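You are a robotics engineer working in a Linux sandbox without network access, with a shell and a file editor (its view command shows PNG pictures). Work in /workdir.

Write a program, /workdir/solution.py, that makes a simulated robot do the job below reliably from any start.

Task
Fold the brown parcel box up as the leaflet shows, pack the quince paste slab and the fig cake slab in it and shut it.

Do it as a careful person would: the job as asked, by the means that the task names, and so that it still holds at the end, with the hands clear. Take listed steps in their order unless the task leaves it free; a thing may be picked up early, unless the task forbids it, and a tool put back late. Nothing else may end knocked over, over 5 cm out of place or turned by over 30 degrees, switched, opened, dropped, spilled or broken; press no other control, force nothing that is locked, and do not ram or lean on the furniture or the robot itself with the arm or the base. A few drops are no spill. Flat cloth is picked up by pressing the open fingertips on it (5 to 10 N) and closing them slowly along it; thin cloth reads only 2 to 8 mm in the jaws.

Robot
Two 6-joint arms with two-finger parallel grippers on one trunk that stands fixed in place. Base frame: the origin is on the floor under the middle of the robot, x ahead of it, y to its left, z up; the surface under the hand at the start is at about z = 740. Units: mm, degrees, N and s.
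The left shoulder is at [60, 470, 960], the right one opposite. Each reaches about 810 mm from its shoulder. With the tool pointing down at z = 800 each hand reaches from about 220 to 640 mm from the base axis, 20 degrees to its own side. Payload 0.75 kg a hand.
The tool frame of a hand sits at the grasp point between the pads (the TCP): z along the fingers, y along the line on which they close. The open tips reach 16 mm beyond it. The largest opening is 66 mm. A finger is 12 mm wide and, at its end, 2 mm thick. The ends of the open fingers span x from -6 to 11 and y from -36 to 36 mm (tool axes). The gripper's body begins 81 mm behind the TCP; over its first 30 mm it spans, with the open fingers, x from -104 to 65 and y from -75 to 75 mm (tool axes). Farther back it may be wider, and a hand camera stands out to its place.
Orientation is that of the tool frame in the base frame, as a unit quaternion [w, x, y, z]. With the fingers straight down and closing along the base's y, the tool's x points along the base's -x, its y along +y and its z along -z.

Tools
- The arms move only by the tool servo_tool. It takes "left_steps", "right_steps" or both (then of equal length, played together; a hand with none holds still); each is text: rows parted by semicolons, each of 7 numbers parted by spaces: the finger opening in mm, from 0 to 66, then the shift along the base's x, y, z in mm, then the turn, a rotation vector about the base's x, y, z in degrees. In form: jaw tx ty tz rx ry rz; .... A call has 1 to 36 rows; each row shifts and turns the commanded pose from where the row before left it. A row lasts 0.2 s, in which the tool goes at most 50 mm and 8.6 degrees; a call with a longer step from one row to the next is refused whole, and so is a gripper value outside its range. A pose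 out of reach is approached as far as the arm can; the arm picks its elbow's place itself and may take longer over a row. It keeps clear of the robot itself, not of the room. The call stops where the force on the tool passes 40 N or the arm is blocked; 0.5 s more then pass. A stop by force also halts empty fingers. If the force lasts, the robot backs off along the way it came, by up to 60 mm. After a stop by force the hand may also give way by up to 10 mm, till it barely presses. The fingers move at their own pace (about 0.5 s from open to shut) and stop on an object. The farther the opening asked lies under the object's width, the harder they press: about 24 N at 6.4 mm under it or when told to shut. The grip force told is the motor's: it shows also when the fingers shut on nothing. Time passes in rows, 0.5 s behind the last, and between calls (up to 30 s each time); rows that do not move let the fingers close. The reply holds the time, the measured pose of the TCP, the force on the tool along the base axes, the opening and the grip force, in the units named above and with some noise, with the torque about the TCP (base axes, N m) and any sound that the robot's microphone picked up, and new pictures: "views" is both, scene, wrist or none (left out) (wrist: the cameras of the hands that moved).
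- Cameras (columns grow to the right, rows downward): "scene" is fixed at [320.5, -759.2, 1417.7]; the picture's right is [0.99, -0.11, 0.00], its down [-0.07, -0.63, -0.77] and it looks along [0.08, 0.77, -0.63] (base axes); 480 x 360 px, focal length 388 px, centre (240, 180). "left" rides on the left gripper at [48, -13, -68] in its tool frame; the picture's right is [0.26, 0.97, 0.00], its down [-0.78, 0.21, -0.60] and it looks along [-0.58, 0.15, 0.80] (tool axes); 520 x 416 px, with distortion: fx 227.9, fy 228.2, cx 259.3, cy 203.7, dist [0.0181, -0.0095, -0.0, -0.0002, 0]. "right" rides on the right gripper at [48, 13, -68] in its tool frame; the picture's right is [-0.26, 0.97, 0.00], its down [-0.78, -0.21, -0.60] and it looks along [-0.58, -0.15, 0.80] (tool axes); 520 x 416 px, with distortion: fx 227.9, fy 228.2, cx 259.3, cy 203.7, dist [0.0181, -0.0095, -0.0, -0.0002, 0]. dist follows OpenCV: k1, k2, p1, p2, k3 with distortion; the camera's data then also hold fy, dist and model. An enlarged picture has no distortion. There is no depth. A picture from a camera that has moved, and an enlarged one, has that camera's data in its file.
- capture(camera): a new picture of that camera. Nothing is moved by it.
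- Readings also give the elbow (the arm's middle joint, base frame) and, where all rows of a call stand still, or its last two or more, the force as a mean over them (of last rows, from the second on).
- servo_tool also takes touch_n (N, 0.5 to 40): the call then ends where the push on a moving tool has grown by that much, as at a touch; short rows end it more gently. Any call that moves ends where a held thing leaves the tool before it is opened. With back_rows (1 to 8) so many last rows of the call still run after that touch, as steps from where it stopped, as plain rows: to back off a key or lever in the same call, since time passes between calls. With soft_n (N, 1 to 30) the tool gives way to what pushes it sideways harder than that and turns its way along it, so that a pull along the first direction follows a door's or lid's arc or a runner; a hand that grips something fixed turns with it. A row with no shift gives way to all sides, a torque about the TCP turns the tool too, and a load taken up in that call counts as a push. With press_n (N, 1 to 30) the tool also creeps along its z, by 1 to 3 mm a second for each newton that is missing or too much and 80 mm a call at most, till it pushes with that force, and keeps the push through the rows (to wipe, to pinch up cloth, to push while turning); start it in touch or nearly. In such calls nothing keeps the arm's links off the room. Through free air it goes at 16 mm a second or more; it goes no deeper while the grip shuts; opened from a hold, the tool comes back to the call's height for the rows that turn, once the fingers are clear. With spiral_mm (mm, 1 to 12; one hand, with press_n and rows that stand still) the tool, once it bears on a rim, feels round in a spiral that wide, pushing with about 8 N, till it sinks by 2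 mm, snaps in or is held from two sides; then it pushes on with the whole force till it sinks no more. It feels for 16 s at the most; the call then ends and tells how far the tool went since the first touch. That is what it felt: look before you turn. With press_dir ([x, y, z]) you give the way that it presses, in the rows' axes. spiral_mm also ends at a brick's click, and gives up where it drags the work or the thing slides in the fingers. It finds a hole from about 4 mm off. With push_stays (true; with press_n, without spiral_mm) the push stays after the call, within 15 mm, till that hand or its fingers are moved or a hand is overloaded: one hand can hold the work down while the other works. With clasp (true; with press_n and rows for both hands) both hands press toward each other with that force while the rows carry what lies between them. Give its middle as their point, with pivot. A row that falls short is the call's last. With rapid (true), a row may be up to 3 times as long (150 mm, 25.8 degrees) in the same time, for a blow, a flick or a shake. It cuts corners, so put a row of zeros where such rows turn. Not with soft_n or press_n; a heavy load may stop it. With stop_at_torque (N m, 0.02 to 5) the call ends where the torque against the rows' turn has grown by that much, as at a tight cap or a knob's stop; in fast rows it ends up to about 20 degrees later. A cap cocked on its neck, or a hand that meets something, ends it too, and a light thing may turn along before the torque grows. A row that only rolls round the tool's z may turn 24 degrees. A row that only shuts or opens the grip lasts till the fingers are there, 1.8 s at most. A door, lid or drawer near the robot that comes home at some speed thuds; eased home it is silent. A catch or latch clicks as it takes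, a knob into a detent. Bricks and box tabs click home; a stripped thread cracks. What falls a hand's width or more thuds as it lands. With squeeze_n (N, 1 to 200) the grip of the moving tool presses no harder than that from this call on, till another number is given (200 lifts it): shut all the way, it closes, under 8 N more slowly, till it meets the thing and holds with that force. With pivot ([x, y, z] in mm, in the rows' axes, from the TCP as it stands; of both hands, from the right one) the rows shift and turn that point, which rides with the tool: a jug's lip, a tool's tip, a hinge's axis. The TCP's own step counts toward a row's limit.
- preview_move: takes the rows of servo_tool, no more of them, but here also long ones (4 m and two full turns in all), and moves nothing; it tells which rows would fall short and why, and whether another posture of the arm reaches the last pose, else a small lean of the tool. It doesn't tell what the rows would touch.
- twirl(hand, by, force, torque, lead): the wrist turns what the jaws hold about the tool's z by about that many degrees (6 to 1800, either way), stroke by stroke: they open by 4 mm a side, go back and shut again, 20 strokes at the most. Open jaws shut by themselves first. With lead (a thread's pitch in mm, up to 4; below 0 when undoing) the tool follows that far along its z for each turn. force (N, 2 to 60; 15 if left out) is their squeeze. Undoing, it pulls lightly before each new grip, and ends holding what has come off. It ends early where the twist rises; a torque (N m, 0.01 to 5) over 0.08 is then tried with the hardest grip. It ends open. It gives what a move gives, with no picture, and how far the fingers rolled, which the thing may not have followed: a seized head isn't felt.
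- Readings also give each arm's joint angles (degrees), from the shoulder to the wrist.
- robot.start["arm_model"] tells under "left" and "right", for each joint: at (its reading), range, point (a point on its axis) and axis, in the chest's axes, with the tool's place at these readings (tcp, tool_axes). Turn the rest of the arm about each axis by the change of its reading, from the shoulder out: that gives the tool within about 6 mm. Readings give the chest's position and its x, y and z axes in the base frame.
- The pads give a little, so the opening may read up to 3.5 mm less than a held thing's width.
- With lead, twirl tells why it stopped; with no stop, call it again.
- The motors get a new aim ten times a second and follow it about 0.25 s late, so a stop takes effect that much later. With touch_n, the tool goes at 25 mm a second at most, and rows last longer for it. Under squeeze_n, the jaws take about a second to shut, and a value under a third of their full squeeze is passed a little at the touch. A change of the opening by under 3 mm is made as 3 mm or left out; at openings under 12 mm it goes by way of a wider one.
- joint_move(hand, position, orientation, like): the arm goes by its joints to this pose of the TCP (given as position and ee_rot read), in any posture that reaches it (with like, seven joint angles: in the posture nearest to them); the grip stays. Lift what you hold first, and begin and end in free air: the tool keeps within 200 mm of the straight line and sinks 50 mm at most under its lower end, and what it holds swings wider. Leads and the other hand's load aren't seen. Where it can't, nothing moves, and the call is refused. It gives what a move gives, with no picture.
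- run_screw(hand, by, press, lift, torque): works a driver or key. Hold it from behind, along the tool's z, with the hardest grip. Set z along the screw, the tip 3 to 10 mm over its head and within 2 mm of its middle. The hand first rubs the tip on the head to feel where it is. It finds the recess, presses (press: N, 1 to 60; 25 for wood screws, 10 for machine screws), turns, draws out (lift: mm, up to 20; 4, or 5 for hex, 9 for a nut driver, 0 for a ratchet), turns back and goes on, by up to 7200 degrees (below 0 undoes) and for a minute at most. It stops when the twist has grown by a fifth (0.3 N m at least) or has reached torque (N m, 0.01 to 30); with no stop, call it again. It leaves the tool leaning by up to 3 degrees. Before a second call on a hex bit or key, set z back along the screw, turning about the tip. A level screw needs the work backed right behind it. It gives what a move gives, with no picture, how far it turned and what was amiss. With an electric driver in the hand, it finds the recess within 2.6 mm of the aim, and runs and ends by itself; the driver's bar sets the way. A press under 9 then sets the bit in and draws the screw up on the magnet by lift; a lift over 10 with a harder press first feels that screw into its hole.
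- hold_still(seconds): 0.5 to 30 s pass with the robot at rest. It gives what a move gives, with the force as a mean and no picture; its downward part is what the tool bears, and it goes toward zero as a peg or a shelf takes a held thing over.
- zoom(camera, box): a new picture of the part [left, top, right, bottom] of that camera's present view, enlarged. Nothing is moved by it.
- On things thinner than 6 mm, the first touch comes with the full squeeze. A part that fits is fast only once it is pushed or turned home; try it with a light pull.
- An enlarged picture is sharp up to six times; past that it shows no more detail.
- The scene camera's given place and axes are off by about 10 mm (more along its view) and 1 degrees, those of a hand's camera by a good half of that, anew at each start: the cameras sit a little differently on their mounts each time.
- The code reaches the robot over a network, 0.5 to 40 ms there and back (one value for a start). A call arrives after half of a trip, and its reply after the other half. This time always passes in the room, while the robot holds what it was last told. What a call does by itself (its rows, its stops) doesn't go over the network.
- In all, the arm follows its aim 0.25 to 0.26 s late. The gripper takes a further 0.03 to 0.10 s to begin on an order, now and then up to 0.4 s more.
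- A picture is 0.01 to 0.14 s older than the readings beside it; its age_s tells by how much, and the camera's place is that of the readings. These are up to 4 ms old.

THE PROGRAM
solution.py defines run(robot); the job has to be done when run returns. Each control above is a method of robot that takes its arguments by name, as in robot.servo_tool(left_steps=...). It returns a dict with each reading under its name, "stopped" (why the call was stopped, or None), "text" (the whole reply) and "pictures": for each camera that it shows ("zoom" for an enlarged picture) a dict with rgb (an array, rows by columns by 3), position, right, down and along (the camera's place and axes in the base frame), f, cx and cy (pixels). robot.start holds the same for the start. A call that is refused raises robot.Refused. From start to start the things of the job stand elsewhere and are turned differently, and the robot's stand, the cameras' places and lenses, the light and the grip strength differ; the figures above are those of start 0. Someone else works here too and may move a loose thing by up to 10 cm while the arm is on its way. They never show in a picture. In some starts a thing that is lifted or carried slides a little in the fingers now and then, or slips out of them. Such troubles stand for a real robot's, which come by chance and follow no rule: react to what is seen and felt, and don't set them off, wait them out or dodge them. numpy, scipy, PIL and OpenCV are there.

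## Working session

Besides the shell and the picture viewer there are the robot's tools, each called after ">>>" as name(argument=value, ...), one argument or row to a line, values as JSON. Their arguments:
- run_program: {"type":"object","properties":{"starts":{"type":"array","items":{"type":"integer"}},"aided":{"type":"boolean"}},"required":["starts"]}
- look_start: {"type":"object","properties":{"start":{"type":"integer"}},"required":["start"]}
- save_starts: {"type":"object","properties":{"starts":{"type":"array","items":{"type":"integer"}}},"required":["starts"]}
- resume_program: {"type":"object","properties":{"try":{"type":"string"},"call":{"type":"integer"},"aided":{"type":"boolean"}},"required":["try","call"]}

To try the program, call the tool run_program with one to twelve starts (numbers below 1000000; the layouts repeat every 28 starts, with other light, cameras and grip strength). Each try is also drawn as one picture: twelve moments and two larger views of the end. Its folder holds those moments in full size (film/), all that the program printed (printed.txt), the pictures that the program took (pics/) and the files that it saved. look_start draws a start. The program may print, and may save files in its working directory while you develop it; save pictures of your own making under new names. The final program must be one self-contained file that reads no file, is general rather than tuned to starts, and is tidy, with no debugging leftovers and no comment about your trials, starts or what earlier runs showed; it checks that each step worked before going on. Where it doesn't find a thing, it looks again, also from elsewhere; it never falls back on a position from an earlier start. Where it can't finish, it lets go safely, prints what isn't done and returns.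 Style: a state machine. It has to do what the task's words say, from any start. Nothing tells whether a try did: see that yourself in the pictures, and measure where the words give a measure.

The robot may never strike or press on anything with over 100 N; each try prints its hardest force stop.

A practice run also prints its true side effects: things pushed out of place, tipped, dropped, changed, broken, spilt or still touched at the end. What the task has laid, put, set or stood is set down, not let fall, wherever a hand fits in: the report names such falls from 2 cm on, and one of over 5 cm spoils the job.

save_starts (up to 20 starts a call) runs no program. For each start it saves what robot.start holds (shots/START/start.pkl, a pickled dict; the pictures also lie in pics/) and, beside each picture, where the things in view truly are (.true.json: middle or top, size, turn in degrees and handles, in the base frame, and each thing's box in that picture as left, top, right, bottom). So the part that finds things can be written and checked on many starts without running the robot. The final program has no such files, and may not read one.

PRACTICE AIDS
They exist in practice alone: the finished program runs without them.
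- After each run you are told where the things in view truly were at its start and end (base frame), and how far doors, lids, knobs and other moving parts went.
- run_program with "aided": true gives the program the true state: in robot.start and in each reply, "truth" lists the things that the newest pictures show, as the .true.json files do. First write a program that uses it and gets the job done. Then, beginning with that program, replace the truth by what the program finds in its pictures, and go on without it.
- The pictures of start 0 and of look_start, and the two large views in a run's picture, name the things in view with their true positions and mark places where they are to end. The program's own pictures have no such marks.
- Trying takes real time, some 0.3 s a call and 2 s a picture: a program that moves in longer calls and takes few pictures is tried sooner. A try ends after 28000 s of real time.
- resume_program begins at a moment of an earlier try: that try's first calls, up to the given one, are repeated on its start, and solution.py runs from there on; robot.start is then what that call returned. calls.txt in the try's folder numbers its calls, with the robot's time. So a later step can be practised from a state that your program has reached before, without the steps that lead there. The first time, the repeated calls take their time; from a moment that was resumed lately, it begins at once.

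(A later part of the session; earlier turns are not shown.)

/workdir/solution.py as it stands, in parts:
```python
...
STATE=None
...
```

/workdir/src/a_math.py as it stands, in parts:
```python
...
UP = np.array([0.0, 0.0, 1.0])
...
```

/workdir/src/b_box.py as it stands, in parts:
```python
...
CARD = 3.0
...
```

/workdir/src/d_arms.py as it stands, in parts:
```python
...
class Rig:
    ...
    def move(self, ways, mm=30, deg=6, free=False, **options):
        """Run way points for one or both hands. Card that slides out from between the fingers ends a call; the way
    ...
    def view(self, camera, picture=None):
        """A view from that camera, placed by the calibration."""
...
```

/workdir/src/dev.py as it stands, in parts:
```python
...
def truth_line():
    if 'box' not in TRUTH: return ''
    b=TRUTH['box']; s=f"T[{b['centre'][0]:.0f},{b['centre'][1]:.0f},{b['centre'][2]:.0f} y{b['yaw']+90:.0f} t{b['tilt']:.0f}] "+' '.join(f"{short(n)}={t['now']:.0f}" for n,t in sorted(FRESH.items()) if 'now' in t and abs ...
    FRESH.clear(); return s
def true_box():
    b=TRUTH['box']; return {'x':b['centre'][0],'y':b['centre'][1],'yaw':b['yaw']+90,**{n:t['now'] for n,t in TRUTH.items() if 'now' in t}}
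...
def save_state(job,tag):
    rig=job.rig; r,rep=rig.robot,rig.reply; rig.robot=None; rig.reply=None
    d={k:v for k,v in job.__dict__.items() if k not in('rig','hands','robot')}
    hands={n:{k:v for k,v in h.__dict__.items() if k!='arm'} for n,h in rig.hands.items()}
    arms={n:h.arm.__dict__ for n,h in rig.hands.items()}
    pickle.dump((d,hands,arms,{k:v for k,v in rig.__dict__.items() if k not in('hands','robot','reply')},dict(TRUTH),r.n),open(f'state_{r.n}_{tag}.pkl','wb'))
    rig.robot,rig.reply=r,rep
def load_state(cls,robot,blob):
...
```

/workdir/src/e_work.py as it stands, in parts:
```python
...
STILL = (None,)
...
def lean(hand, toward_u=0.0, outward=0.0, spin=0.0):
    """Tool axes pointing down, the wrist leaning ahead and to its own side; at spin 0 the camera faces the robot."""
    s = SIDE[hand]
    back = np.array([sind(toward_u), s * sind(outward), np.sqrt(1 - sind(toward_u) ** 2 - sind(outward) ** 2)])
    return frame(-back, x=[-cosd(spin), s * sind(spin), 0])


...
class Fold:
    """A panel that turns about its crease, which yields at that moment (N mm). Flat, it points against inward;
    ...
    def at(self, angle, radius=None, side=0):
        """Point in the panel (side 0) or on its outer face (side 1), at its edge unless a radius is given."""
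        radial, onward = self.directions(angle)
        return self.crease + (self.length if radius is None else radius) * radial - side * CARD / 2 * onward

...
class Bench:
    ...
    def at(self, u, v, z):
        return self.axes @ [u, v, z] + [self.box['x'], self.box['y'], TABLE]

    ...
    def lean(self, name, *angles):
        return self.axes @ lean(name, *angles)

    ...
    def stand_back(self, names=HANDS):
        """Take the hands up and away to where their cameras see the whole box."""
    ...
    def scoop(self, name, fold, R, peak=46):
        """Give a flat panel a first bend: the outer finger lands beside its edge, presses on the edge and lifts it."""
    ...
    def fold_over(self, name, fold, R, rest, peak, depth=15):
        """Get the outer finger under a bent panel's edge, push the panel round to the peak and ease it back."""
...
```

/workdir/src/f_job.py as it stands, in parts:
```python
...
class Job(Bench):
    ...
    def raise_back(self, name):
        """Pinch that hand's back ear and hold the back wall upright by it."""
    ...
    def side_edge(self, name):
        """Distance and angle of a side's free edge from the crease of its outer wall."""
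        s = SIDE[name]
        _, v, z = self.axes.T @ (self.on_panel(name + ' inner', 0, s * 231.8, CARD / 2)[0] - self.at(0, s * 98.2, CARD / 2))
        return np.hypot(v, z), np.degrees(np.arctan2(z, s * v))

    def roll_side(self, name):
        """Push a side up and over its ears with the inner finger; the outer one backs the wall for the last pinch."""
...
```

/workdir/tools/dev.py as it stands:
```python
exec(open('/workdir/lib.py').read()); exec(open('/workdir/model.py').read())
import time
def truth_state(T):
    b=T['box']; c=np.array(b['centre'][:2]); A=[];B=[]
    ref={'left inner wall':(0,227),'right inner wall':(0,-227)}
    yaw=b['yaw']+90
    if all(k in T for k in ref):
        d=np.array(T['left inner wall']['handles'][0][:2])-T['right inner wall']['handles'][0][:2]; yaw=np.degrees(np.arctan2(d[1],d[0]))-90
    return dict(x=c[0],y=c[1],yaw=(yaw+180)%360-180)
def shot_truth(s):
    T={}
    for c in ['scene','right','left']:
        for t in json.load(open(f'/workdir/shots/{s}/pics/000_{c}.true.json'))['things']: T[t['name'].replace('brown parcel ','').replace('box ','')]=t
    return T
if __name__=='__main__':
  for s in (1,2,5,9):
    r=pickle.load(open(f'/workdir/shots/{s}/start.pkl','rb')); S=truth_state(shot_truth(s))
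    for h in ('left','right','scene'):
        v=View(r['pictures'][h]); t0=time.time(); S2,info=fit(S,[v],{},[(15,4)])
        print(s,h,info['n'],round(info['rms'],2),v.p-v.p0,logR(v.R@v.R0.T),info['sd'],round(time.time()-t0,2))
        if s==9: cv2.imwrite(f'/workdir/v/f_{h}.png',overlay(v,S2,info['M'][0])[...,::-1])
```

```bash
cd /workdir && cat src/dev.py chain.py exp_lock.py exp.py tools/build.py
```

```text
import pickle, base64, sys
np.set_printoptions(precision=1,suppress=True,linewidth=220)
TRUTH={}; FRESH={}
RENAME={'front wall':'front','back wall':'back','tuck flap':'flap'}
def tname(n):
    n=n.replace('brown parcel box ','').replace('brown parcel ','').replace('lid wing','wing').replace('wall top','top').replace('outer wall','outer').replace('inner wall','inner')
    return RENAME.get(n,n)
def note_truth(reply):
    d={tname(t['name']):t for t in reply.get('truth',[])}; FRESH.update(d); TRUTH.update(d)
def short(n): return ''.join(w[0] for w in n.split()) if ' ' in n else n
def truth_line():
    if 'box' not in TRUTH: return ''
    b=TRUTH['box']; s=f"T[{b['centre'][0]:.0f},{b['centre'][1]:.0f},{b['centre'][2]:.0f} y{b['yaw']+90:.0f} t{b['tilt']:.0f}] "+' '.join(f"{short(n)}={t['now']:.0f}" for n,t in sorted(FRESH.items()) if 'now' in t and abs(t['now'])>1.5)
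    FRESH.clear(); return s
def true_box():
    b=TRUTH['box']; return {'x':b['centre'][0],'y':b['centre'][1],'yaw':b['yaw']+90,**{n:t['now'] for n,t in TRUTH.items() if 'now' in t}}
WARNED={}; LOG=[]
def watch(hand,q,miss,tip):
    if miss>1: kind='REACH'
    elif np.abs(q-hand.q).max()>25 or abs(q[4])<11: kind='SINGULAR'
    else: return
    if not WARNED.get((kind,hand.name)): print(kind,hand.name,tip,round(miss,1),q.round(0))
    WARNED[kind,hand.name]=True
def remark(rig):
    WARNED.clear(); note_truth(rig.reply)
    LOG.append({n:(h.joints,h.q+h.lag,h.force,np.array(rig.reply[n+'_torque']),h.lag) for n,h in rig.hands.items()})
    known=('t','text','pictures','stopped','truth','arm_model','chest position','chest axes','stops so far')
    own=('position','ee_rot','ft_force','torque','opening','gripper_force','joint angles','elbow','still pressing with','mean force')
    extra=[f'{k}={v}' for k,v in rig.reply.items() if k not in known and k.split('_',1)[-1] not in own and not k.startswith('stop') and 'joints allow' not in k]
    low=rig.reply['text'].lower()
    if any(w in low for w in('click','sound','heard','thud','microph')): extra.append('SOUND '+' '.join(l for l in low.split('\n') if any(w in l for w in('click','sound','heard','thud','microph'))))
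    if extra or rig.reply['stopped']: print('NOTE',(rig.reply['stopped'] or '')[:90],[e[:150] for e in extra])
def overlay(v,S,k=2):
    im=cv2.resize(v.rgb,None,fx=k,fy=k,interpolation=cv2.INTER_CUBIC); T=placed(S)
    for n in NAMES:
        xy,z=v.project(outline(T,n,3))
        if z.min()>10: cv2.polylines(im,[np.round(((xy+.5)*k-.5)*8).astype(np.int32)],True,(0,255,0),1,cv2.LINE_AA,3)
    if hasattr(v,'matches'):
        for p in v.matches[2]: cv2.circle(im,tuple(np.round((p+.5)*k-.5).astype(int)),1,(255,0,255),-1)
    return im
class Counted:
    """Counts the robot calls, so that a saved state can be paired with a call number."""
    def __init__(s,robot,n=0): s._r=robot; s.n=n
    def __getattr__(s,k):
        a=getattr(s._r,k)
        if k in('start','Refused'): return a
        def f(*x,**kw):
            s.n+=1; return a(*x,**kw)
        return f
def save_state(job,tag):
    rig=job.rig; r,rep=rig.robot,rig.reply; rig.robot=None; rig.reply=None
    d={k:v for k,v in job.__dict__.items() if k not in('rig','hands','robot')}
    hands={n:{k:v for k,v in h.__dict__.items() if k!='arm'} for n,h in rig.hands.items()}
    arms={n:h.arm.__dict__ for n,h in rig.hands.items()}
    pickle.dump((d,hands,arms,{k:v for k,v in rig.__dict__.items() if k not in('hands','robot','reply')},dict(TRUTH),r.n),open(f'state_{r.n}_{tag}.pkl','wb'))
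    rig.robot,rig.reply=r,rep
def load_state(cls,robot,blob):
    d,hands,arms,rigd,T,n=pickle.loads(base64.b64decode(blob)); TRUTH.update(T)
    job=cls.__new__(cls); job.__dict__.update(d); rig=Rig.__new__(Rig); rig.__dict__.update(rigd); rig.robot=Counted(robot,n); rig.reply=robot.start; rig.hands={}
    for name in HANDS:
        h=Hand.__new__(Hand); h.push,h.lead=np.zeros(3),np.zeros(6); h.__dict__.update(hands[name]); h.arm=Arm.__new__(Arm); h.arm.__dict__.update(arms[name]); rig.hands[name]=h
    job.rig=rig; job.hands=rig.hands
    for h in rig.hands.values(): h.read(robot.start)
    return job

def snap(job,tag='',w=230,at=None):
    rig=job.rig
    if not hasattr(rig,'cam'):
        v=rig.view('scene'); rig.cam=(v.R,v.p,v.f,v.centre)
    R,p,f,c=rig.cam; l=((np.array([job.box['x']+20,job.box['y'],790.]) if at is None else at)-p)@R; u,v=c+f*l[:2]/l[2]; k=w*f/l[2]
    r=rig.robot.zoom(camera='scene',box=[int(max(0,u-k)),int(max(0,v-.75*k)),int(min(480,u+k)),int(min(360,v+.75*k))]); note_truth(r)
    print(f"#{rig.robot.n} {tag}",truth_line(),' '.join(f"{n[0]}:e{h.tip-h.aim}F{h.force.round(0)}" for n,h in job.hands.items() if np.abs(h.tip-h.aim).max()>0.01))
def peek(job,name,tag=''):
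    job.rig.view(name); h=job.hands[name]; print(f'#{job.rig.robot.n}',tag,job.axes.T@(h.tip-h.aim),h.force.round(0),h.opening,truth_line())
def closeup(job,name,at,w=30,tag=''):
    rig=job.rig; v=rig.view(name); (u,w_),z=v.project(np.array(at)); k=w*v.f/z
    r=rig.robot.zoom(camera=name,box=[int(max(0,u-k)),int(max(0,w_-.8*k)),int(min(520,u+k)),int(min(416,w_+.8*k))]); note_truth(r)
    print(f'#{rig.robot.n} zoom',tag,truth_line())
def report(job,views,spread,count):
    T=true_box() if 'box' in TRUTH else {}; b=job.box
    def one(k):
        t=f'/{T[k]:.1f}' if k in T and (k in FRESH or k in('x','y','yaw')) else ''
        return f"{short(k)}={b[k]:.1f}{t}"+(f'~{spread[k]:.0f}' if spread[k]>1.5 else '')
    extra=' '.join(f"{short(n)}:{t['now']:.0f}" for n,t in sorted(FRESH.items()) if 'now' in t and abs(t['now'])>3 and n not in spread)
    print(f'  look#{job.rig.robot.n}',count,' '.join(one(k) for k in spread),extra); FRESH.clear()
    ims=[cv2.resize(overlay(v,b),(800,640 if v.camera in HANDS else 600),interpolation=cv2.INTER_AREA) for v in views]
    cv2.imwrite(f'o{job.rig.robot.n:03d}.jpg',np.hstack([np.pad(i,((0,640-len(i)),(0,0),(0,0))) for i in ims])[...,::-1])
def new_job(robot):
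    note_truth(robot.start); return Job(Counted(robot))
def run(robot):
    job=load_state(Job,robot,STATE) if STATE else new_job(robot)
    if not STATE: job.survey(); save_state(job,'cal')
    def step(tag,work,done,tries=2):
        if tag in job.__dict__.setdefault('past',[]): return True
        for i in range(tries):
            if done(): break
            print('==',tag); work()
        if done(): job.past.append(tag)
        save_state(job,tag); return done()
    A=job.angle
    (step('near',lambda:job.drag(NEAR),lambda:job.lies_at(NEAR))
     and all(step(h[0]+'be',lambda:job.crease_back_ear(h),lambda:A(h+' back ear')>80) for h in HANDS)
     and step('back',job.crease_back,lambda:A('back')>39,3)
     and step('far',lambda:job.drag(FAR),lambda:job.lies_at(FAR))
     and step('front',job.crease_front,lambda:A('front')>32)
     and step('stand',lambda:job.stand_front(146),lambda:A('front')>70,1)
     and step('bend',job.bend_front_ears,lambda:min(A(h+' front ear') for h in HANDS)>40,1)
     and step('ears',job.fold_front_ears,lambda:min(A(h+' front ear') for h in HANDS)>80,1)
     and all(step(h[0]+'side',lambda:job.crease_side(h),lambda:A(h+' outer')>25,1) for h in HANDS))
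def truth(job):
    job.rig.view('left'); job.rig.view('right'); job.rig.view('scene'); job.box=true_box(); job.box['x']+=2; print('  truth',truth_line())
def run(robot):
    job=load_state(Job,robot,STATE); rig=job.rig; R,L=job.hands['right'],job.hands['left']
    job.box={'x':346,'y':-29,'yaw':4,'back':34,'front':67}
    Q=job.lean('right',0,15,0)
    job.travel('right',job.at(8,0,52),Q,0,170)
    rig.move({'right':[(job.at(56.5-57*cosd(a),0,3+57*sind(a)),) for a in range(35,-1,-5)]+[(None,None,None,-10*UP),STILL]},mm=4)
    truth(job)
    rig.move({'right':[(None,None,None,SLACK),(job.at(-8,15,8),),(job.at(-8,15,3),),(None,None,None,-17*UP),STILL]},mm=4)
    truth(job)
    job.scoop('left', Fold(job.at(-8, 161, CARD / 2), job.axes @ [0, -1, 0], 70.8, 250), job.lean('left', 0, 8, 0), 52)
    truth(job); r,a=job.side_edge('left'); print(r,a)
    if a<4: return
    job.fold_over('left', Fold(job.at(-8, 98.2, CARD / 2), job.axes @ [0, -1, 0], r, 230), job.lean('left', 0, 25, 0), a, 88+a)
    truth(job); save_state(job,'lside')
    if job.box['left outer']<20: return
    job.stand_back(); truth(job)
    job.raise_back('right'); 
    for i in range(3):
        truth(job); e=87.5-job.box['back']
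        if abs(e)<2: break
        rig.move({'right':[(R.aim-UP*e*1.0,),STILL,STILL]},mm=2)
    save_state(job,'held')
    job.roll_side('left'); save_state(job,'pinch')
def truth(job):
    job.rig.view('left'); job.rig.view('right'); job.rig.view('scene'); job.box=true_box(); job.box['x']+=2; print('  truth',truth_line())
def run(robot):
    job=load_state(Job,robot,STATE); rig=job.rig; R,L=job.hands['right'],job.hands['left']
    job.box={'x':346,'y':-29,'yaw':4,'back':34,'front':67}
    Q=job.lean('right',0,15,0)
    job.travel('right',job.at(8,0,52),Q,0,170)
    rig.move({'right':[(job.at(56.5-57*cosd(a),0,3+57*sind(a)),) for a in range(35,-1,-5)]+[(None,None,None,-10*UP),STILL]},mm=4)
    truth(job)
    rig.move({'right':[(None,None,None,SLACK),(job.at(-8,15,8),),(job.at(-8,15,3),),(None,None,None,-17*UP),STILL]},mm=4)
    truth(job)
    save_state(job,'held'); print('holder z',R.tip[2]-TABLE)
    name='left'; fold=Fold(job.at(-8, 161, CARD / 2), job.axes @ [0, -1, 0], 70.8, 250); Q=job.lean('left', 0, 8, 0)
    shift=astride(fold.inward,Q)+(0.7-CARD/2)*UP
    def ramp(height): return fold.at(0)+shift-(4.5+1.2*height)*fold.inward+height*UP
    def see(tag): closeup(job,name,fold.at(0),16,tag); print('    ',job.axes.T@(L.tip-astride(fold.inward,L.axes)-job.at(-8,231.8,0)),L.force)
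    job.travel(name,ramp(14),Q,66)
    rig.move({name:[(ramp(7),Q),STILL]},mm=5,free=True)
    rig.move({name:[(ramp(1.5),Q),STILL]},mm=5,free=True); see('near')
    rig.move({name:[(ramp(0),Q),(fold.at(0)+shift,)]},mm=2); see('down')
    for a in (0,2,4,8):
        job.work(name,[(fold.at(a)+shift,Q,66,fold.push(a,min(1,a/8),1.9))]); see(f'a{a}')
"""build.py exp.py [state.pkl]  -> solution.py (dev);  build.py final -> tidy solution.py"""
import sys,glob,base64
parts=sorted(glob.glob('/workdir/src/[a-y]_*.py'))
src=''.join(open(p).read() for p in parts)
if sys.argv[1]=='final':
    src+=open('/workdir/src/z_run.py').read()
    src=''.join(l for l in src.splitlines(True) if not l.rstrip().endswith('# DEV'))
else:
    src+=open('/workdir/src/dev.py').read()
    src+='\nSTATE=%r\n'%(base64.b64encode(open(sys.argv[2],'rb').read()).decode() if len(sys.argv)>2 else None)
    src+=open(sys.argv[1]).read()
open('/workdir/solution.py','w').write(src); compile(src,'solution.py','exec')
```

```bash
cd /workdir && cat src/c_vision.py; cat tools/dry.py | head -60; cat tools/sheet.py
```

```text
# ---------------------------------------------------------------- seeing

class View:
    """One picture, freed of distortion, with the camera's pose (R, p) and simple colour maps."""

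    def __init__(self, picture, camera):
        self.camera = camera
        self.f = float(picture['f'])
        self.centre = np.array([picture['cx'], picture['cy']], float)
        self.rgb = picture['rgb']
        if picture.get('dist') is not None:
            K = np.array([[self.f, 0, self.centre[0]], [0, picture['fy'], self.centre[1]], [0, 0, 1]])
            square = K.copy()
            square[1, 1] = self.f
            self.rgb = cv2.undistort(self.rgb, K, np.asarray(picture['dist'], float), None, square)
        self.R = nearest_rotation(np.column_stack([picture['right'], picture['down'], picture['along']]))
        self.p = np.array(picture['position'], float)
        self.told = (self.R, self.p)
        r, g, b = cv2.split(cv2.GaussianBlur(self.rgb.astype(np.float32), (0, 0), 0.7))
        total = r + g + b + 12
        self.light, self.warm, self.red, self.contrast = total / 3, (r - b) / total, (r - g) / total, r - b
        self.card = ((self.warm > 0.07) & (self.light > 45) & (self.red < 0.75 * self.warm)).astype(np.float32)
        self.table = ((self.warm < 0) & (self.light > 45)).astype(np.float32)

    def project(self, points, pose=None):
        R, p = pose or (self.R, self.p)
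        local = (points - p) @ R
        return self.centre - 0.5 + self.f * local[..., :2] / np.maximum(local[..., 2:], 5), local[..., 2]

    @staticmethod
    def sample(image, xy):
        xy = xy.astype(np.float32)
        return cv2.remap(image, xy[..., 0], xy[..., 1], cv2.INTER_LINEAR, borderMode=cv2.BORDER_CONSTANT)

    def paint(self, mask, polygon):
        depth = (polygon - self.p) @ self.R[:, 2] - 10
        kept = []
        for i in range(len(polygon)):
            j = (i + 1) % len(polygon)
            if depth[i] > 0:
                kept.append(polygon[i])
            if depth[i] * depth[j] < 0:
                kept.append(polygon[i] + (polygon[j] - polygon[i]) * depth[i] / (depth[i] - depth[j]))
        if len(kept) > 2:
            cv2.fillPoly(mask, [np.round(self.project(np.array(kept))[0] * 8).astype(np.int32)], 1, shift=3)

    def silhouette(self, places):
        mask = np.zeros(self.warm.shape, np.uint8)
        for name in NAMES:
            for z in (0, CARD):
                self.paint(mask, outline(places, name, z))
        return mask.astype(np.float32)

    def match(self, places, reach):
        """Pair points on the model's silhouette with card-to-table steps up to reach pixels away."""
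        def pixels(flat, z):
            return self.project(to_room(places, EDGE_PANEL, np.c_[flat, np.full(len(flat), z)]))

        (under, depth), (over, _), (ahead, _) = pixels(EDGE_AT, 0), pixels(EDGE_AT, CARD), pixels(EDGE_AT + EDGE_DIR, CARD)
        along = ahead - over
        length = np.maximum(np.linalg.norm(along, axis=1), 1e-6)
        normal = np.c_[along[:, 1], -along[:, 0]] / length[:, None]
        mask = self.silhouette(places)
        gap = 2.5 + np.abs(((over - under) * normal).sum(1))[:, None] / 2
        plus, minus = (self.sample(mask, ((under + over) / 2 + s * gap * normal)[None])[0] for s in (1, -1))
        normal *= np.where(plus > minus, -1, 1)[:, None]
        upper = ((over - under) * normal).sum(1) > 0
        edge = np.where(upper[:, None], over, under)
        inside = ((edge > 3) & (edge < np.array(mask.shape[::-1]) - 4)).all(1)
        index = np.nonzero((np.minimum(plus, minus) < 0.1) & inside & (depth > 20) & (length * depth / self.f > 0.2))[0]
        if not len(index):
            return index, np.zeros((0, 3)), np.zeros((0, 2)), np.zeros((0, 2))
        k = np.arange(-reach - 3, reach + 4)
        line = edge[index, None] + k[None, :, None] * normal[index, None]
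        card, table = self.sample(self.card, line) > 0.5, self.sample(self.table, line) > 0.5
        value = self.sample(self.contrast, line)
        clean = card[:, :-6] & card[:, 1:-5] & table[:, 5:-1] & table[:, 6:]
        score = np.where(clean, (value[:, 2:-4] - value[:, 4:-2]) / (1 + (k[3:-3] / reach) ** 2), 0)
        row, best = np.arange(len(index)), score.argmax(1)
        high, low = value[row, best + 1], value[row, best + 5]
        part = sum(np.clip((value[row, best + m] - low) / np.maximum(high - low, 1), 0, 1) for m in (2, 3, 4))
        found = edge[index] + (k[best + 3] - 1.5 + part)[:, None] * normal[index]
        got = score[row, best] > 0
        index = index[got]
        return EDGE_PANEL[index], np.c_[EDGE_AT[index], CARD * upper[index]], found[got], normal[index]

    def misfit(self, places, matches, pose=None):
        panel, points, found, normal = matches
        return ((self.project(to_room(places, panel, points), pose)[0] - found) * normal).sum(1)


def robust_step(residual, x, sigma, width):
    """One Gauss-Newton step on pixel residuals, with a Cauchy loss and a zero-mean prior on x."""
    r = residual(x)
    J = np.column_stack([(residual(x + 0.02 * e) - r) / 0.02 for e in np.eye(len(x))])
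    step = np.zeros(len(x))
    for scale in (3, 3, 1, 1, 1, 1):
        w = 0.25 / width ** 2 / (1 + ((r + J @ step) / (scale * width)) ** 2)
        A = J.T @ (J * w[:, None]) + np.diag(1 / sigma ** 2)
        step = -np.linalg.solve(A, J.T @ (w * r) + x / sigma ** 2)
    return x + step, np.sqrt(np.diag(np.linalg.inv(A)))


def fit_box(box, views, free, camera_sigmas, reaches):
    """Fit the values named in free (name -> prior spread) and each camera's pose to the silhouettes.

    Returns the new box state, the spread left on each value and the number of edge points that agree."""
    keys = list(free)
    sigma = np.r_[[free[k] for k in keys], np.repeat(camera_sigmas, 3)]
    start = [(v.R, v.p) for v in views]

    def state(x):
        return {**box, **{k: box.get(k, 0) + d for k, d in zip(keys, x)}}

    def pose(x, i):
        d = x[len(keys) + 6 * i:][:6]
        return rotv(d[3:]) @ start[i][0], start[i][1] + d[:3]

    def residual(x):
        places = placed(state(x))
        return np.concatenate([v.misfit(places, v.matches, pose(x, i)) for i, v in enumerate(views)])

    x = np.zeros(len(sigma))
    for reach in reaches:
        places = placed(state(x))
        for v in views:
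            v.matches = v.match(places, reach)
        x, spread = robust_step(residual, x, sigma, max(0.8, reach / 4))
        for i, v in enumerate(views):
            v.R, v.p = pose(x, i)
    return state(x), dict(zip(keys, spread)), int((np.abs(residual(x)) < 1.2).sum())


def overlap(box, views):
    """How much more card than table the views show inside the box's silhouette."""
    places = placed(box)
    return sum(float(np.vdot(v.silhouette(places), v.card - v.table)) for v in views)


def climb(box, views):
    """Move the box about until its silhouette covers the most card and the least table."""
    best = overlap(box, views)
    for scale in (24, 8, 3):
        for _ in range(20):
            trials = [{**box, key: box[key] + scale * step} for key in ('x', 'y', 'yaw')
                      for step in ((0.3, -0.3) if key == 'yaw' else (1, -1))]
            scores = [overlap(trial, views) for trial in trials]
            if max(scores) <= best:
                break
            best, box = max(scores), trials[int(np.argmax(scores))]
    return box


def track_box(box, views, moved):
    """The box's new state, and the spread left on it, after the creases named in moved were worked."""
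    for _ in range(2):
        for key in moved:
            angles = sorted(range(0, 121, 4), key=lambda a: abs(a - box.get(key, 0)))
            box = max(({**box, key: a} for a in angles), key=lambda state: overlap(state, views) - 2 * abs(state[key] - angles[0]))
        box = climb(box, views)
    free = {'x': 5, 'y': 5, 'yaw': 2, **{key: 2 for key in NAMES if box.get(key, 0) > 3}, **{key: 8 for key in moved}}
    sigmas = [(0.7, 0.25) if view.camera in HANDS else (1.0, 0.05) for view in views]
    return fit_box(box, views, free, sigmas, (12, 8, 5, 4, 3))


CELL = 4.0
GRID_X, GRID_Y = np.arange(-100, 900, CELL), np.arange(-700, 700, CELL)


def from_above(view, image, height):
    """An image of the view laid on a level grid (rows along x, columns along y) at that height."""
    grid = np.stack(np.broadcast_arrays(GRID_X[:, None], GRID_Y[None, :], TABLE + height), -1)
    xy, depth = view.project(grid)
    return view.sample(image, xy) * (depth > 20)


def search_blank(views):
    """Coarse place of the flat blank: the best overlap of its shape with card-coloured parts of the table."""
    evidence = sum(from_above(v, v.card - v.table, CARD) for v in views).astype(np.float32)
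    half = 80
    best = (0, None)
    for yaw in range(-180, 180, 4):
        places = placed({'x': 0, 'y': 0, 'yaw': yaw})
        shape = np.zeros((2 * half + 1,) * 2, np.uint8)
        for name in NAMES:
            cv2.fillPoly(shape, [np.round(outline(places, name, 0)[:, 1::-1] / CELL + half).astype(np.int32)], 1)
        rim = cv2.dilate(shape, np.ones((15, 15), np.uint8))
        score = cv2.matchTemplate(evidence, 2 * shape.astype(np.float32) - rim, cv2.TM_CCORR)
        i, j = np.unravel_index(score.argmax(), score.shape)
        if score[i, j] > max(best[0], 0.25 * shape.sum()):
            best = (score[i, j], {'x': GRID_X[i + half], 'y': GRID_Y[j + half], 'yaw': float(yaw)})
    return best[1]


"""Kinematic dry run of solution.py (dev build): prints REACH / SINGULAR warnings.  GUESS gives the angles that looks return."""
import pickle,base64,builtins,sys
G={}; exec(open('/workdir/solution.py').read(),G)
import numpy as np
from scipy.spatial.transform import Rotation
GUESS={'back ear':88,'top':0,'back':[30,44],'front':[41,74],'front ear':[70,89],'outer':42,'wing':[65,88],'flap':[50,88],'lid':40}; GUESS.update(G.get('GUESS',{}))
class Dry:
    Refused=RuntimeError
    def __init__(s):
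        s.start=pickle.load(open('/workdir/shots/0/start.pkl','rb'))
        s.arm={n:G['Arm'](s.start['arm_model'][n],np.array(s.start['chest position'],float)) for n in G['HANDS']}
        s.r=dict(s.start); s.cmd={}; s.q={}; s.rows=0
        if G['STATE']: H=pickle.loads(base64.b64decode(G['STATE']))[1]
        else: H={n:G['Hand'](n,s.start).__dict__ for n in s.arm}
        for n in s.arm: s.cmd[n]=H[n]['command']; s.q[n]=H[n]['joints']; s.set(n,H[n]['jaw'])
        s.start=dict(s.r)
    def set(s,n,jaw):
        s.q[n]=s.arm[n].inverse(*s.cmd[n],s.q[n])[0]; p,R=s.arm[n].forward(s.q[n]); x,y,z,w=Rotation.from_matrix(R).as_quat()
        s.r.update({n+'_position':p,n+'_ee_rot':[w,x,y,z],n+'_joint angles':np.insert(s.q[n],2,0),n+'_opening':max(jaw,2.),'stopped':None,n+'_torque':[0,0,0]})
    def servo_tool(s,**k):
        for n in s.arm:
            for row in filter(None,k.get(n+'_steps','').split(';')):
                v=np.array(row.split(),float); s.cmd[n]=(s.cmd[n][0]+v[1:4],G['rotv'](v[4:])@s.cmd[n][1]); s.set(n,v[0]); s.rows+=1
        return dict(s.r)
    def hold_still(s,**k): return dict(s.r)
def sync(self):
    if not hasattr(self,'q'): self.q=self.joints; self.command=self.arm.forward(self.q)
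    self.aim,self.R=self.arm.forward(self.q+self.offset); self.aim=self.aim+self.R@G['TIP']; self.push=np.zeros(3); self.lead=np.zeros(6)
G['Hand'].sync=sync
_read=G['Hand'].read
def read(self,reply):
    _read(self,reply)
    if hasattr(self,'aim'): self.tip,self.axes=self.aim,self.R
G['Hand'].read=read
G['remark']=lambda rig:G['WARNED'].clear()
for f in('snap','peek','save_state','closeup'): G[f]=lambda job,*a,f=f,**k:builtins.print(' .',f,*a)
G['Rig'].view=lambda self,*a,**k:None
def look(self,*moved,**k):
    for key in moved:
        g=GUESS.get(key,GUESS.get(key.split(' ',1)[-1],0))
        self.box[key]=g if np.isscalar(g) else ([a for a in g if a>self.box.get(key,0)+5] or g[-1:])[0]
G['Bench'].look=look
def survey(self): self.box=dict(zip(('x','y','yaw'),map(float,sys.argv[1:4]))) if len(sys.argv)>3 else {'x':331,'y':38,'yaw':1}; self.stand_back()
G['Job'].survey=survey
G['print']=lambda *a,**k:builtins.print(*a) if a and a[0] in('REACH','SINGULAR','==') else None
if __name__=='__main__':
    d=Dry(); G['run'](d); print(d.rows,'rows')
import sys,glob
from PIL import Image,ImageDraw
def sheet(fs,out,n=3,w=520,h=416,rot=False):
    W=Image.new('RGB',(w*n,h*((len(fs)+n-1)//n)))
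    for i,f in enumerate(fs):
        im=Image.open(f).convert('RGB')
        if rot: im=im.rotate(180)
        s=min(w/im.width,h/im.height)
        if abs(s-1)>0.1: im=im.resize((int(im.width*s),int(im.height*s)),Image.LANCZOS)
        ImageDraw.Draw(im).text((3,3),f.split('/')[-1][:-4],fill=(255,255,0))
        W.paste(im,(w*(i%n),h*(i//n)))
    W.save(out)
if __name__=='__main__':
    import argparse
    p=argparse.ArgumentParser();p.add_argument('fs',nargs='+');p.add_argument('-o',default='v/a.png');p.add_argument('-n',type=int,default=3);p.add_argument('-w',type=int,default=520);p.add_argument('-r',action='store_true')
    a=p.parse_args(); sheet(a.fs,a.o,a.n,a.w,int(a.w*0.8),a.r)
```

View /workdir/start0/pics/000_scene.png

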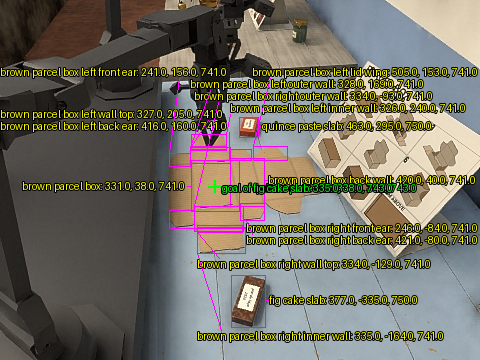

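```bash
cd /workdir && ls runs/075_start0/*.pkl && cat > exp.py <<'EOF'
def truth(job):
    job.rig.view('left'); job.rig.view('right'); job.rig.view('scene'); job.box=true_box(); job.box['x']+=2; print('  truth',truth_line())
def run(robot):
    job=load_state(Job,robot,STATE); rig=job.rig; R,L=job.hands['right'],job.hands['left']
    for v0,peak in ((166,70),(172,76)):
        job.scoop('left', Fold(job.at(-8, v0, CARD / 2), job.axes @ [0, -1, 0], 231.8-v0, 250), job.lean('left', 0, 8, 0), peak)
        truth(job); r,a=job.side_edge('left'); print(r,a)
        if a>6: break
    else: return
    job.fold_over('left', Fold(job.at(-8, 98.2, CARD / 2), job.axes @ [0, -1, 0], r, 230), job.lean('left', 0, 25, 0), a, 88+a)
    truth(job); save_state(job,'lside')
    if job.box['left outer']<20: return
    job.stand_back(); truth(job)
    job.raise_back('right'); 
    for i in range(3):
        truth(job); e=87.5-job.box['back']
        if abs(e)<2: break
        rig.move({'right':[(R.aim-UP*e*1.0,),STILL,STILL]},mm=2)
    save_state(job,'held')
    job.roll_side('left'); save_state(job,'pinch')
EOF
python3 tools/build.py exp.py runs/075_start0/state_*_held.pkl
```

```text
runs/075_start0/state_150_held.pkl
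```

>>> resume_program(
  try="075_start0",
  call=150,
  aided=true,
)

```text
start 0: the program ran to its end; ended at 325 s after 48 calls; force stops 0; side effects: sweet box right back ear is still touched; sweet box left side is still touched; sweet box left inner is still touched; picture: runs/076_start0/film.png
truly, at the start (base frame, mm): brown parcel box middle [331.0, 38.0, 741.0], turned -89.0 degrees; quince paste slab middle [463.0, 295.0, 750.0], turned -106.0 degrees; brown parcel box inside top [335.0, 38.0, 743.0], turned -89.0 degrees; fig cake slab middle [377.0, -335.0, 750.0], turned -114.0 degrees; brown parcel box left back ear middle [416.0, 160.0, 741.0], turned to 0.0 degrees (shut 90.0, open 0.0); brown parcel box right wall top middle [334.0, -129.0, 741.0], turned to 0.0 degrees (shut 90.0, open 0.0); brown parcel box right inner wall middle [335.0, -164.0, 741.0], turned to 0.0 degrees (shut 90.0, open 0.0); brown parcel box left wall top middle [327.0, 205.0, 741.0], turned to 0.0 degrees (shut 90.0, open 0.0); brown parcel box left inner wall middle [326.0, 240.0, 741.0], turned to 0.0 degrees (shut 90.0, open 0.0); brown parcel box right outer wall middle [334.0, -93.0, 741.0], turned to -0.0 degrees (shut 90.0, open 0.0); brown parcel box left outer wall middle [328.0, 169.0, 741.0], turned to -0.0 degrees (shut 90.0, open 0.0); brown parcel box right front ear middle [246.0, -84.0, 741.0], turned to -0.0 degrees (shut 90.0, open 0.0); brown parcel box left lid wing middle [505.0, 153.0, 741.0], turned to 0.0 degrees (shut 90.0, open 0.0); brown parcel box right back ear middle [421.0, -80.0, 741.0], turned to 0.0 degrees (shut 90.0, open 0.0); brown parcel box left front ear middle [241.0, 156.0, 741.0], turned to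 -0.0 degrees (shut 90.0, open 0.0); brown parcel box back wall middle [420.0, 40.0, 741.0], turned to -0.0 degrees (shut 90.0, open 0.0)
truly, at the end (base frame, mm): brown parcel box middle [340.0, -38.0, 741.0], turned -86.0 degrees; quince paste slab middle [463.0, 295.0, 750.0], turned -106.0 degrees; brown parcel box inside top [344.0, -38.0, 743.0], turned -86.0 degrees; fig cake slab middle [377.0, -335.0, 750.0], turned -114.0 degrees; brown parcel box left inner wall middle [335.0, 29.0, 803.0], turned to 106.8 degrees (shut 90.0, open 0.0); brown parcel box right back ear middle [377.0, -132.0, 772.0], turned to 88.1 degrees (shut 90.0, open 0.0); brown parcel box left wall top middle [333.0, 59.0, 810.0], turned to 1.0 degrees (shut 90.0, open 0.0); brown parcel box left front ear middle [289.0, 45.0, 779.0], turned to 111.3 degrees (shut 90.0, open 0.0); brown parcel box right outer wall middle [349.0, -169.0, 742.0], turned to 0.1 degrees (shut 90.0, open 0.0); brown parcel box right front ear middle [303.0, -137.0, 779.0], turned to 86.6 degrees (shut 90.0, open 0.0); brown parcel box right wall top middle [351.0, -205.0, 742.0], turned to 0.1 degrees (shut 90.0, open 0.0); brown parcel box left lid wing middle [387.0, 76.0, 862.0], turned to -1.5 degrees (shut 90.0, open 0.0); brown parcel box right lid wing middle [402.0, -145.0, 862.0], turned to 0.0 degrees (shut 90.0, open 0.0); brown parcel box front wall middle [273.0, -43.0, 772.0], turned to 70.8 degrees (shut 90.0, open 0.0); brown parcel box back wall middle [395.0, -34.0, 774.0], turned to 91.3 degrees (shut 90.0, open 0.0); brown parcel box lid middle [394.0, -34.0, 861.0], turned to -0.9 degrees (shut 90.0, open 0.0)
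truly, parts that move: brown parcel box left back ear turns from 90 (shut) to 0 (open) degrees: 0 at the start, 0 to 157.2 on the way, 106.8 at the end; brown parcel box right wall top turns from 90 (shut) to 0 (open) degrees: 0 at the start, 0 to 0.1 on the way, 0.1 at the end; brown parcel box right inner wall turns from 90 (shut) to 0 (open) degrees: 0 at the start, 0 to 0 on the way, -0 at the end; brown parcel box left wall top turns from 90 (shut) to 0 (open) degrees: 0 at the start, 0 to 11.5 on the way, 1 at the end; brown parcel box left inner wall turns from 90 (shut) to 0 (open) degrees: 0 at the start, -0.1 to 106.8 on the way, 106.8 at the end; brown parcel box right outer wall turns from 90 (shut) to 0 (open) degrees: -0 at the start, -0 to 0.2 on the way, 0.1 at the end; brown parcel box left outer wall turns from 90 (shut) to 0 (open) degrees: -0 at the start, -0 to 91.8 on the way, 90.8 at the end; brown parcel box right front ear turns from 90 (shut) to 0 (open) degrees: -0 at the start, -0 to 90.9 on the way, 86.6 at the end
   down [-1.5  0.9  0.1]
#156 scooped [-1.4 -2.2  0.1] [-4.  8.  8.] 65.9 T[346,-28,741 y4 t0] back=34 front=69 lbe=88 lfe=90 li=68 lt=7 rbe=89 rfe=87
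  truth T[346,-28,741 y4 t0] back=34 front=69 lbe=88 lfe=90 li=32 rbe=89 rfe=87
128.45834525954544 14.750987886940491
#163 peak [5.9 8.5 0. ] [-12.  30.  15.] 23.0 T[348,-30,741 y4 t0] back=34 front=69 lbe=88 lfe=90 li=59 lo=66 lt=9 rbe=89 rfe=87
  truth T[348,-30,741 y4 t0] back=34 front=69 lbe=88 lfe=90 li=32 lo=31 rbe=89 rfe=87
  truth T[348,-31,742 y4 t0] lbe=88 lfe=90 li=32 lo=31 rbe=89 rfe=87
#175 pinched [-3.3 -2.7 -5.9] [10.  9.  0.] 2.0 T[347,-33,742 y5 t0] back=34 front=69 lbe=88 li=32 rbe=90 rfe=87
#177 raised [ 1.9 -5.5  2.1] [5. 5. 8.] 2.0 T[339,-36,741 y5 t0] back=73 front=69 lbe=88 li=32 rbe=90 rfe=87
  truth T[339,-36,741 y5 t0] back=73 front=69 lbe=88 li=32 rbe=90 rfe=87
  truth T[340,-36,741 y5 t0] back=92 front=69 lbe=88 lfe=90 rbe=90 rfe=87
  truth T[340,-36,741 y5 t0] back=92 front=69 lbe=88 lfe=90 rbe=90 rfe=87
#192 upright [ 1.2 -0.5 -1.3] [-3.  5.  1.] 64.3 T[339,-37,741 y4 t0] back=92 front=69 lbe=89 lfe=90 li=53 lo=66 lt=7 rbe=88 rfe=87
#194 broken [ 0.7 -0.6 -3. ] [-3.  6.  4.] 64.3 T[340,-37,741 y4 t0] back=92 lbe=89 lfe=90 li=94 lo=80 lt=12 lw=-3 rbe=88 rfe=87
#196 down [ 14.1 -15.7  40. ] [-7. 16. 32.] 52.9 T[340,-38,741 y4 t0] front=72 lbe=157 lfe=117 li=100 lo=92 lt=8 rbe=88 rfe=87
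#198 pinch [ 14.4 -24.8  40.3] [ 10. -16.  24.] 52.1 T[340,-38,741 y4 t0] front=71 lbe=107 lfe=111 li=107 lo=91 rbe=88 rfe=87
```

```bash
cd /workdir && ls runs/076_start0/pics | grep png | tail -12 | tr '\n' ' '; python3 tools/sheet.py $(ls runs/076_start0/pics/*left.png | tail -4) -n 2
```

```text
211_right.png 212_scene.png 214_left.png 215_right.png 216_scene.png 218_left.png 219_right.png 220_scene.png 224_left.png 226_left.png 228_left.png 231_left.png 
```

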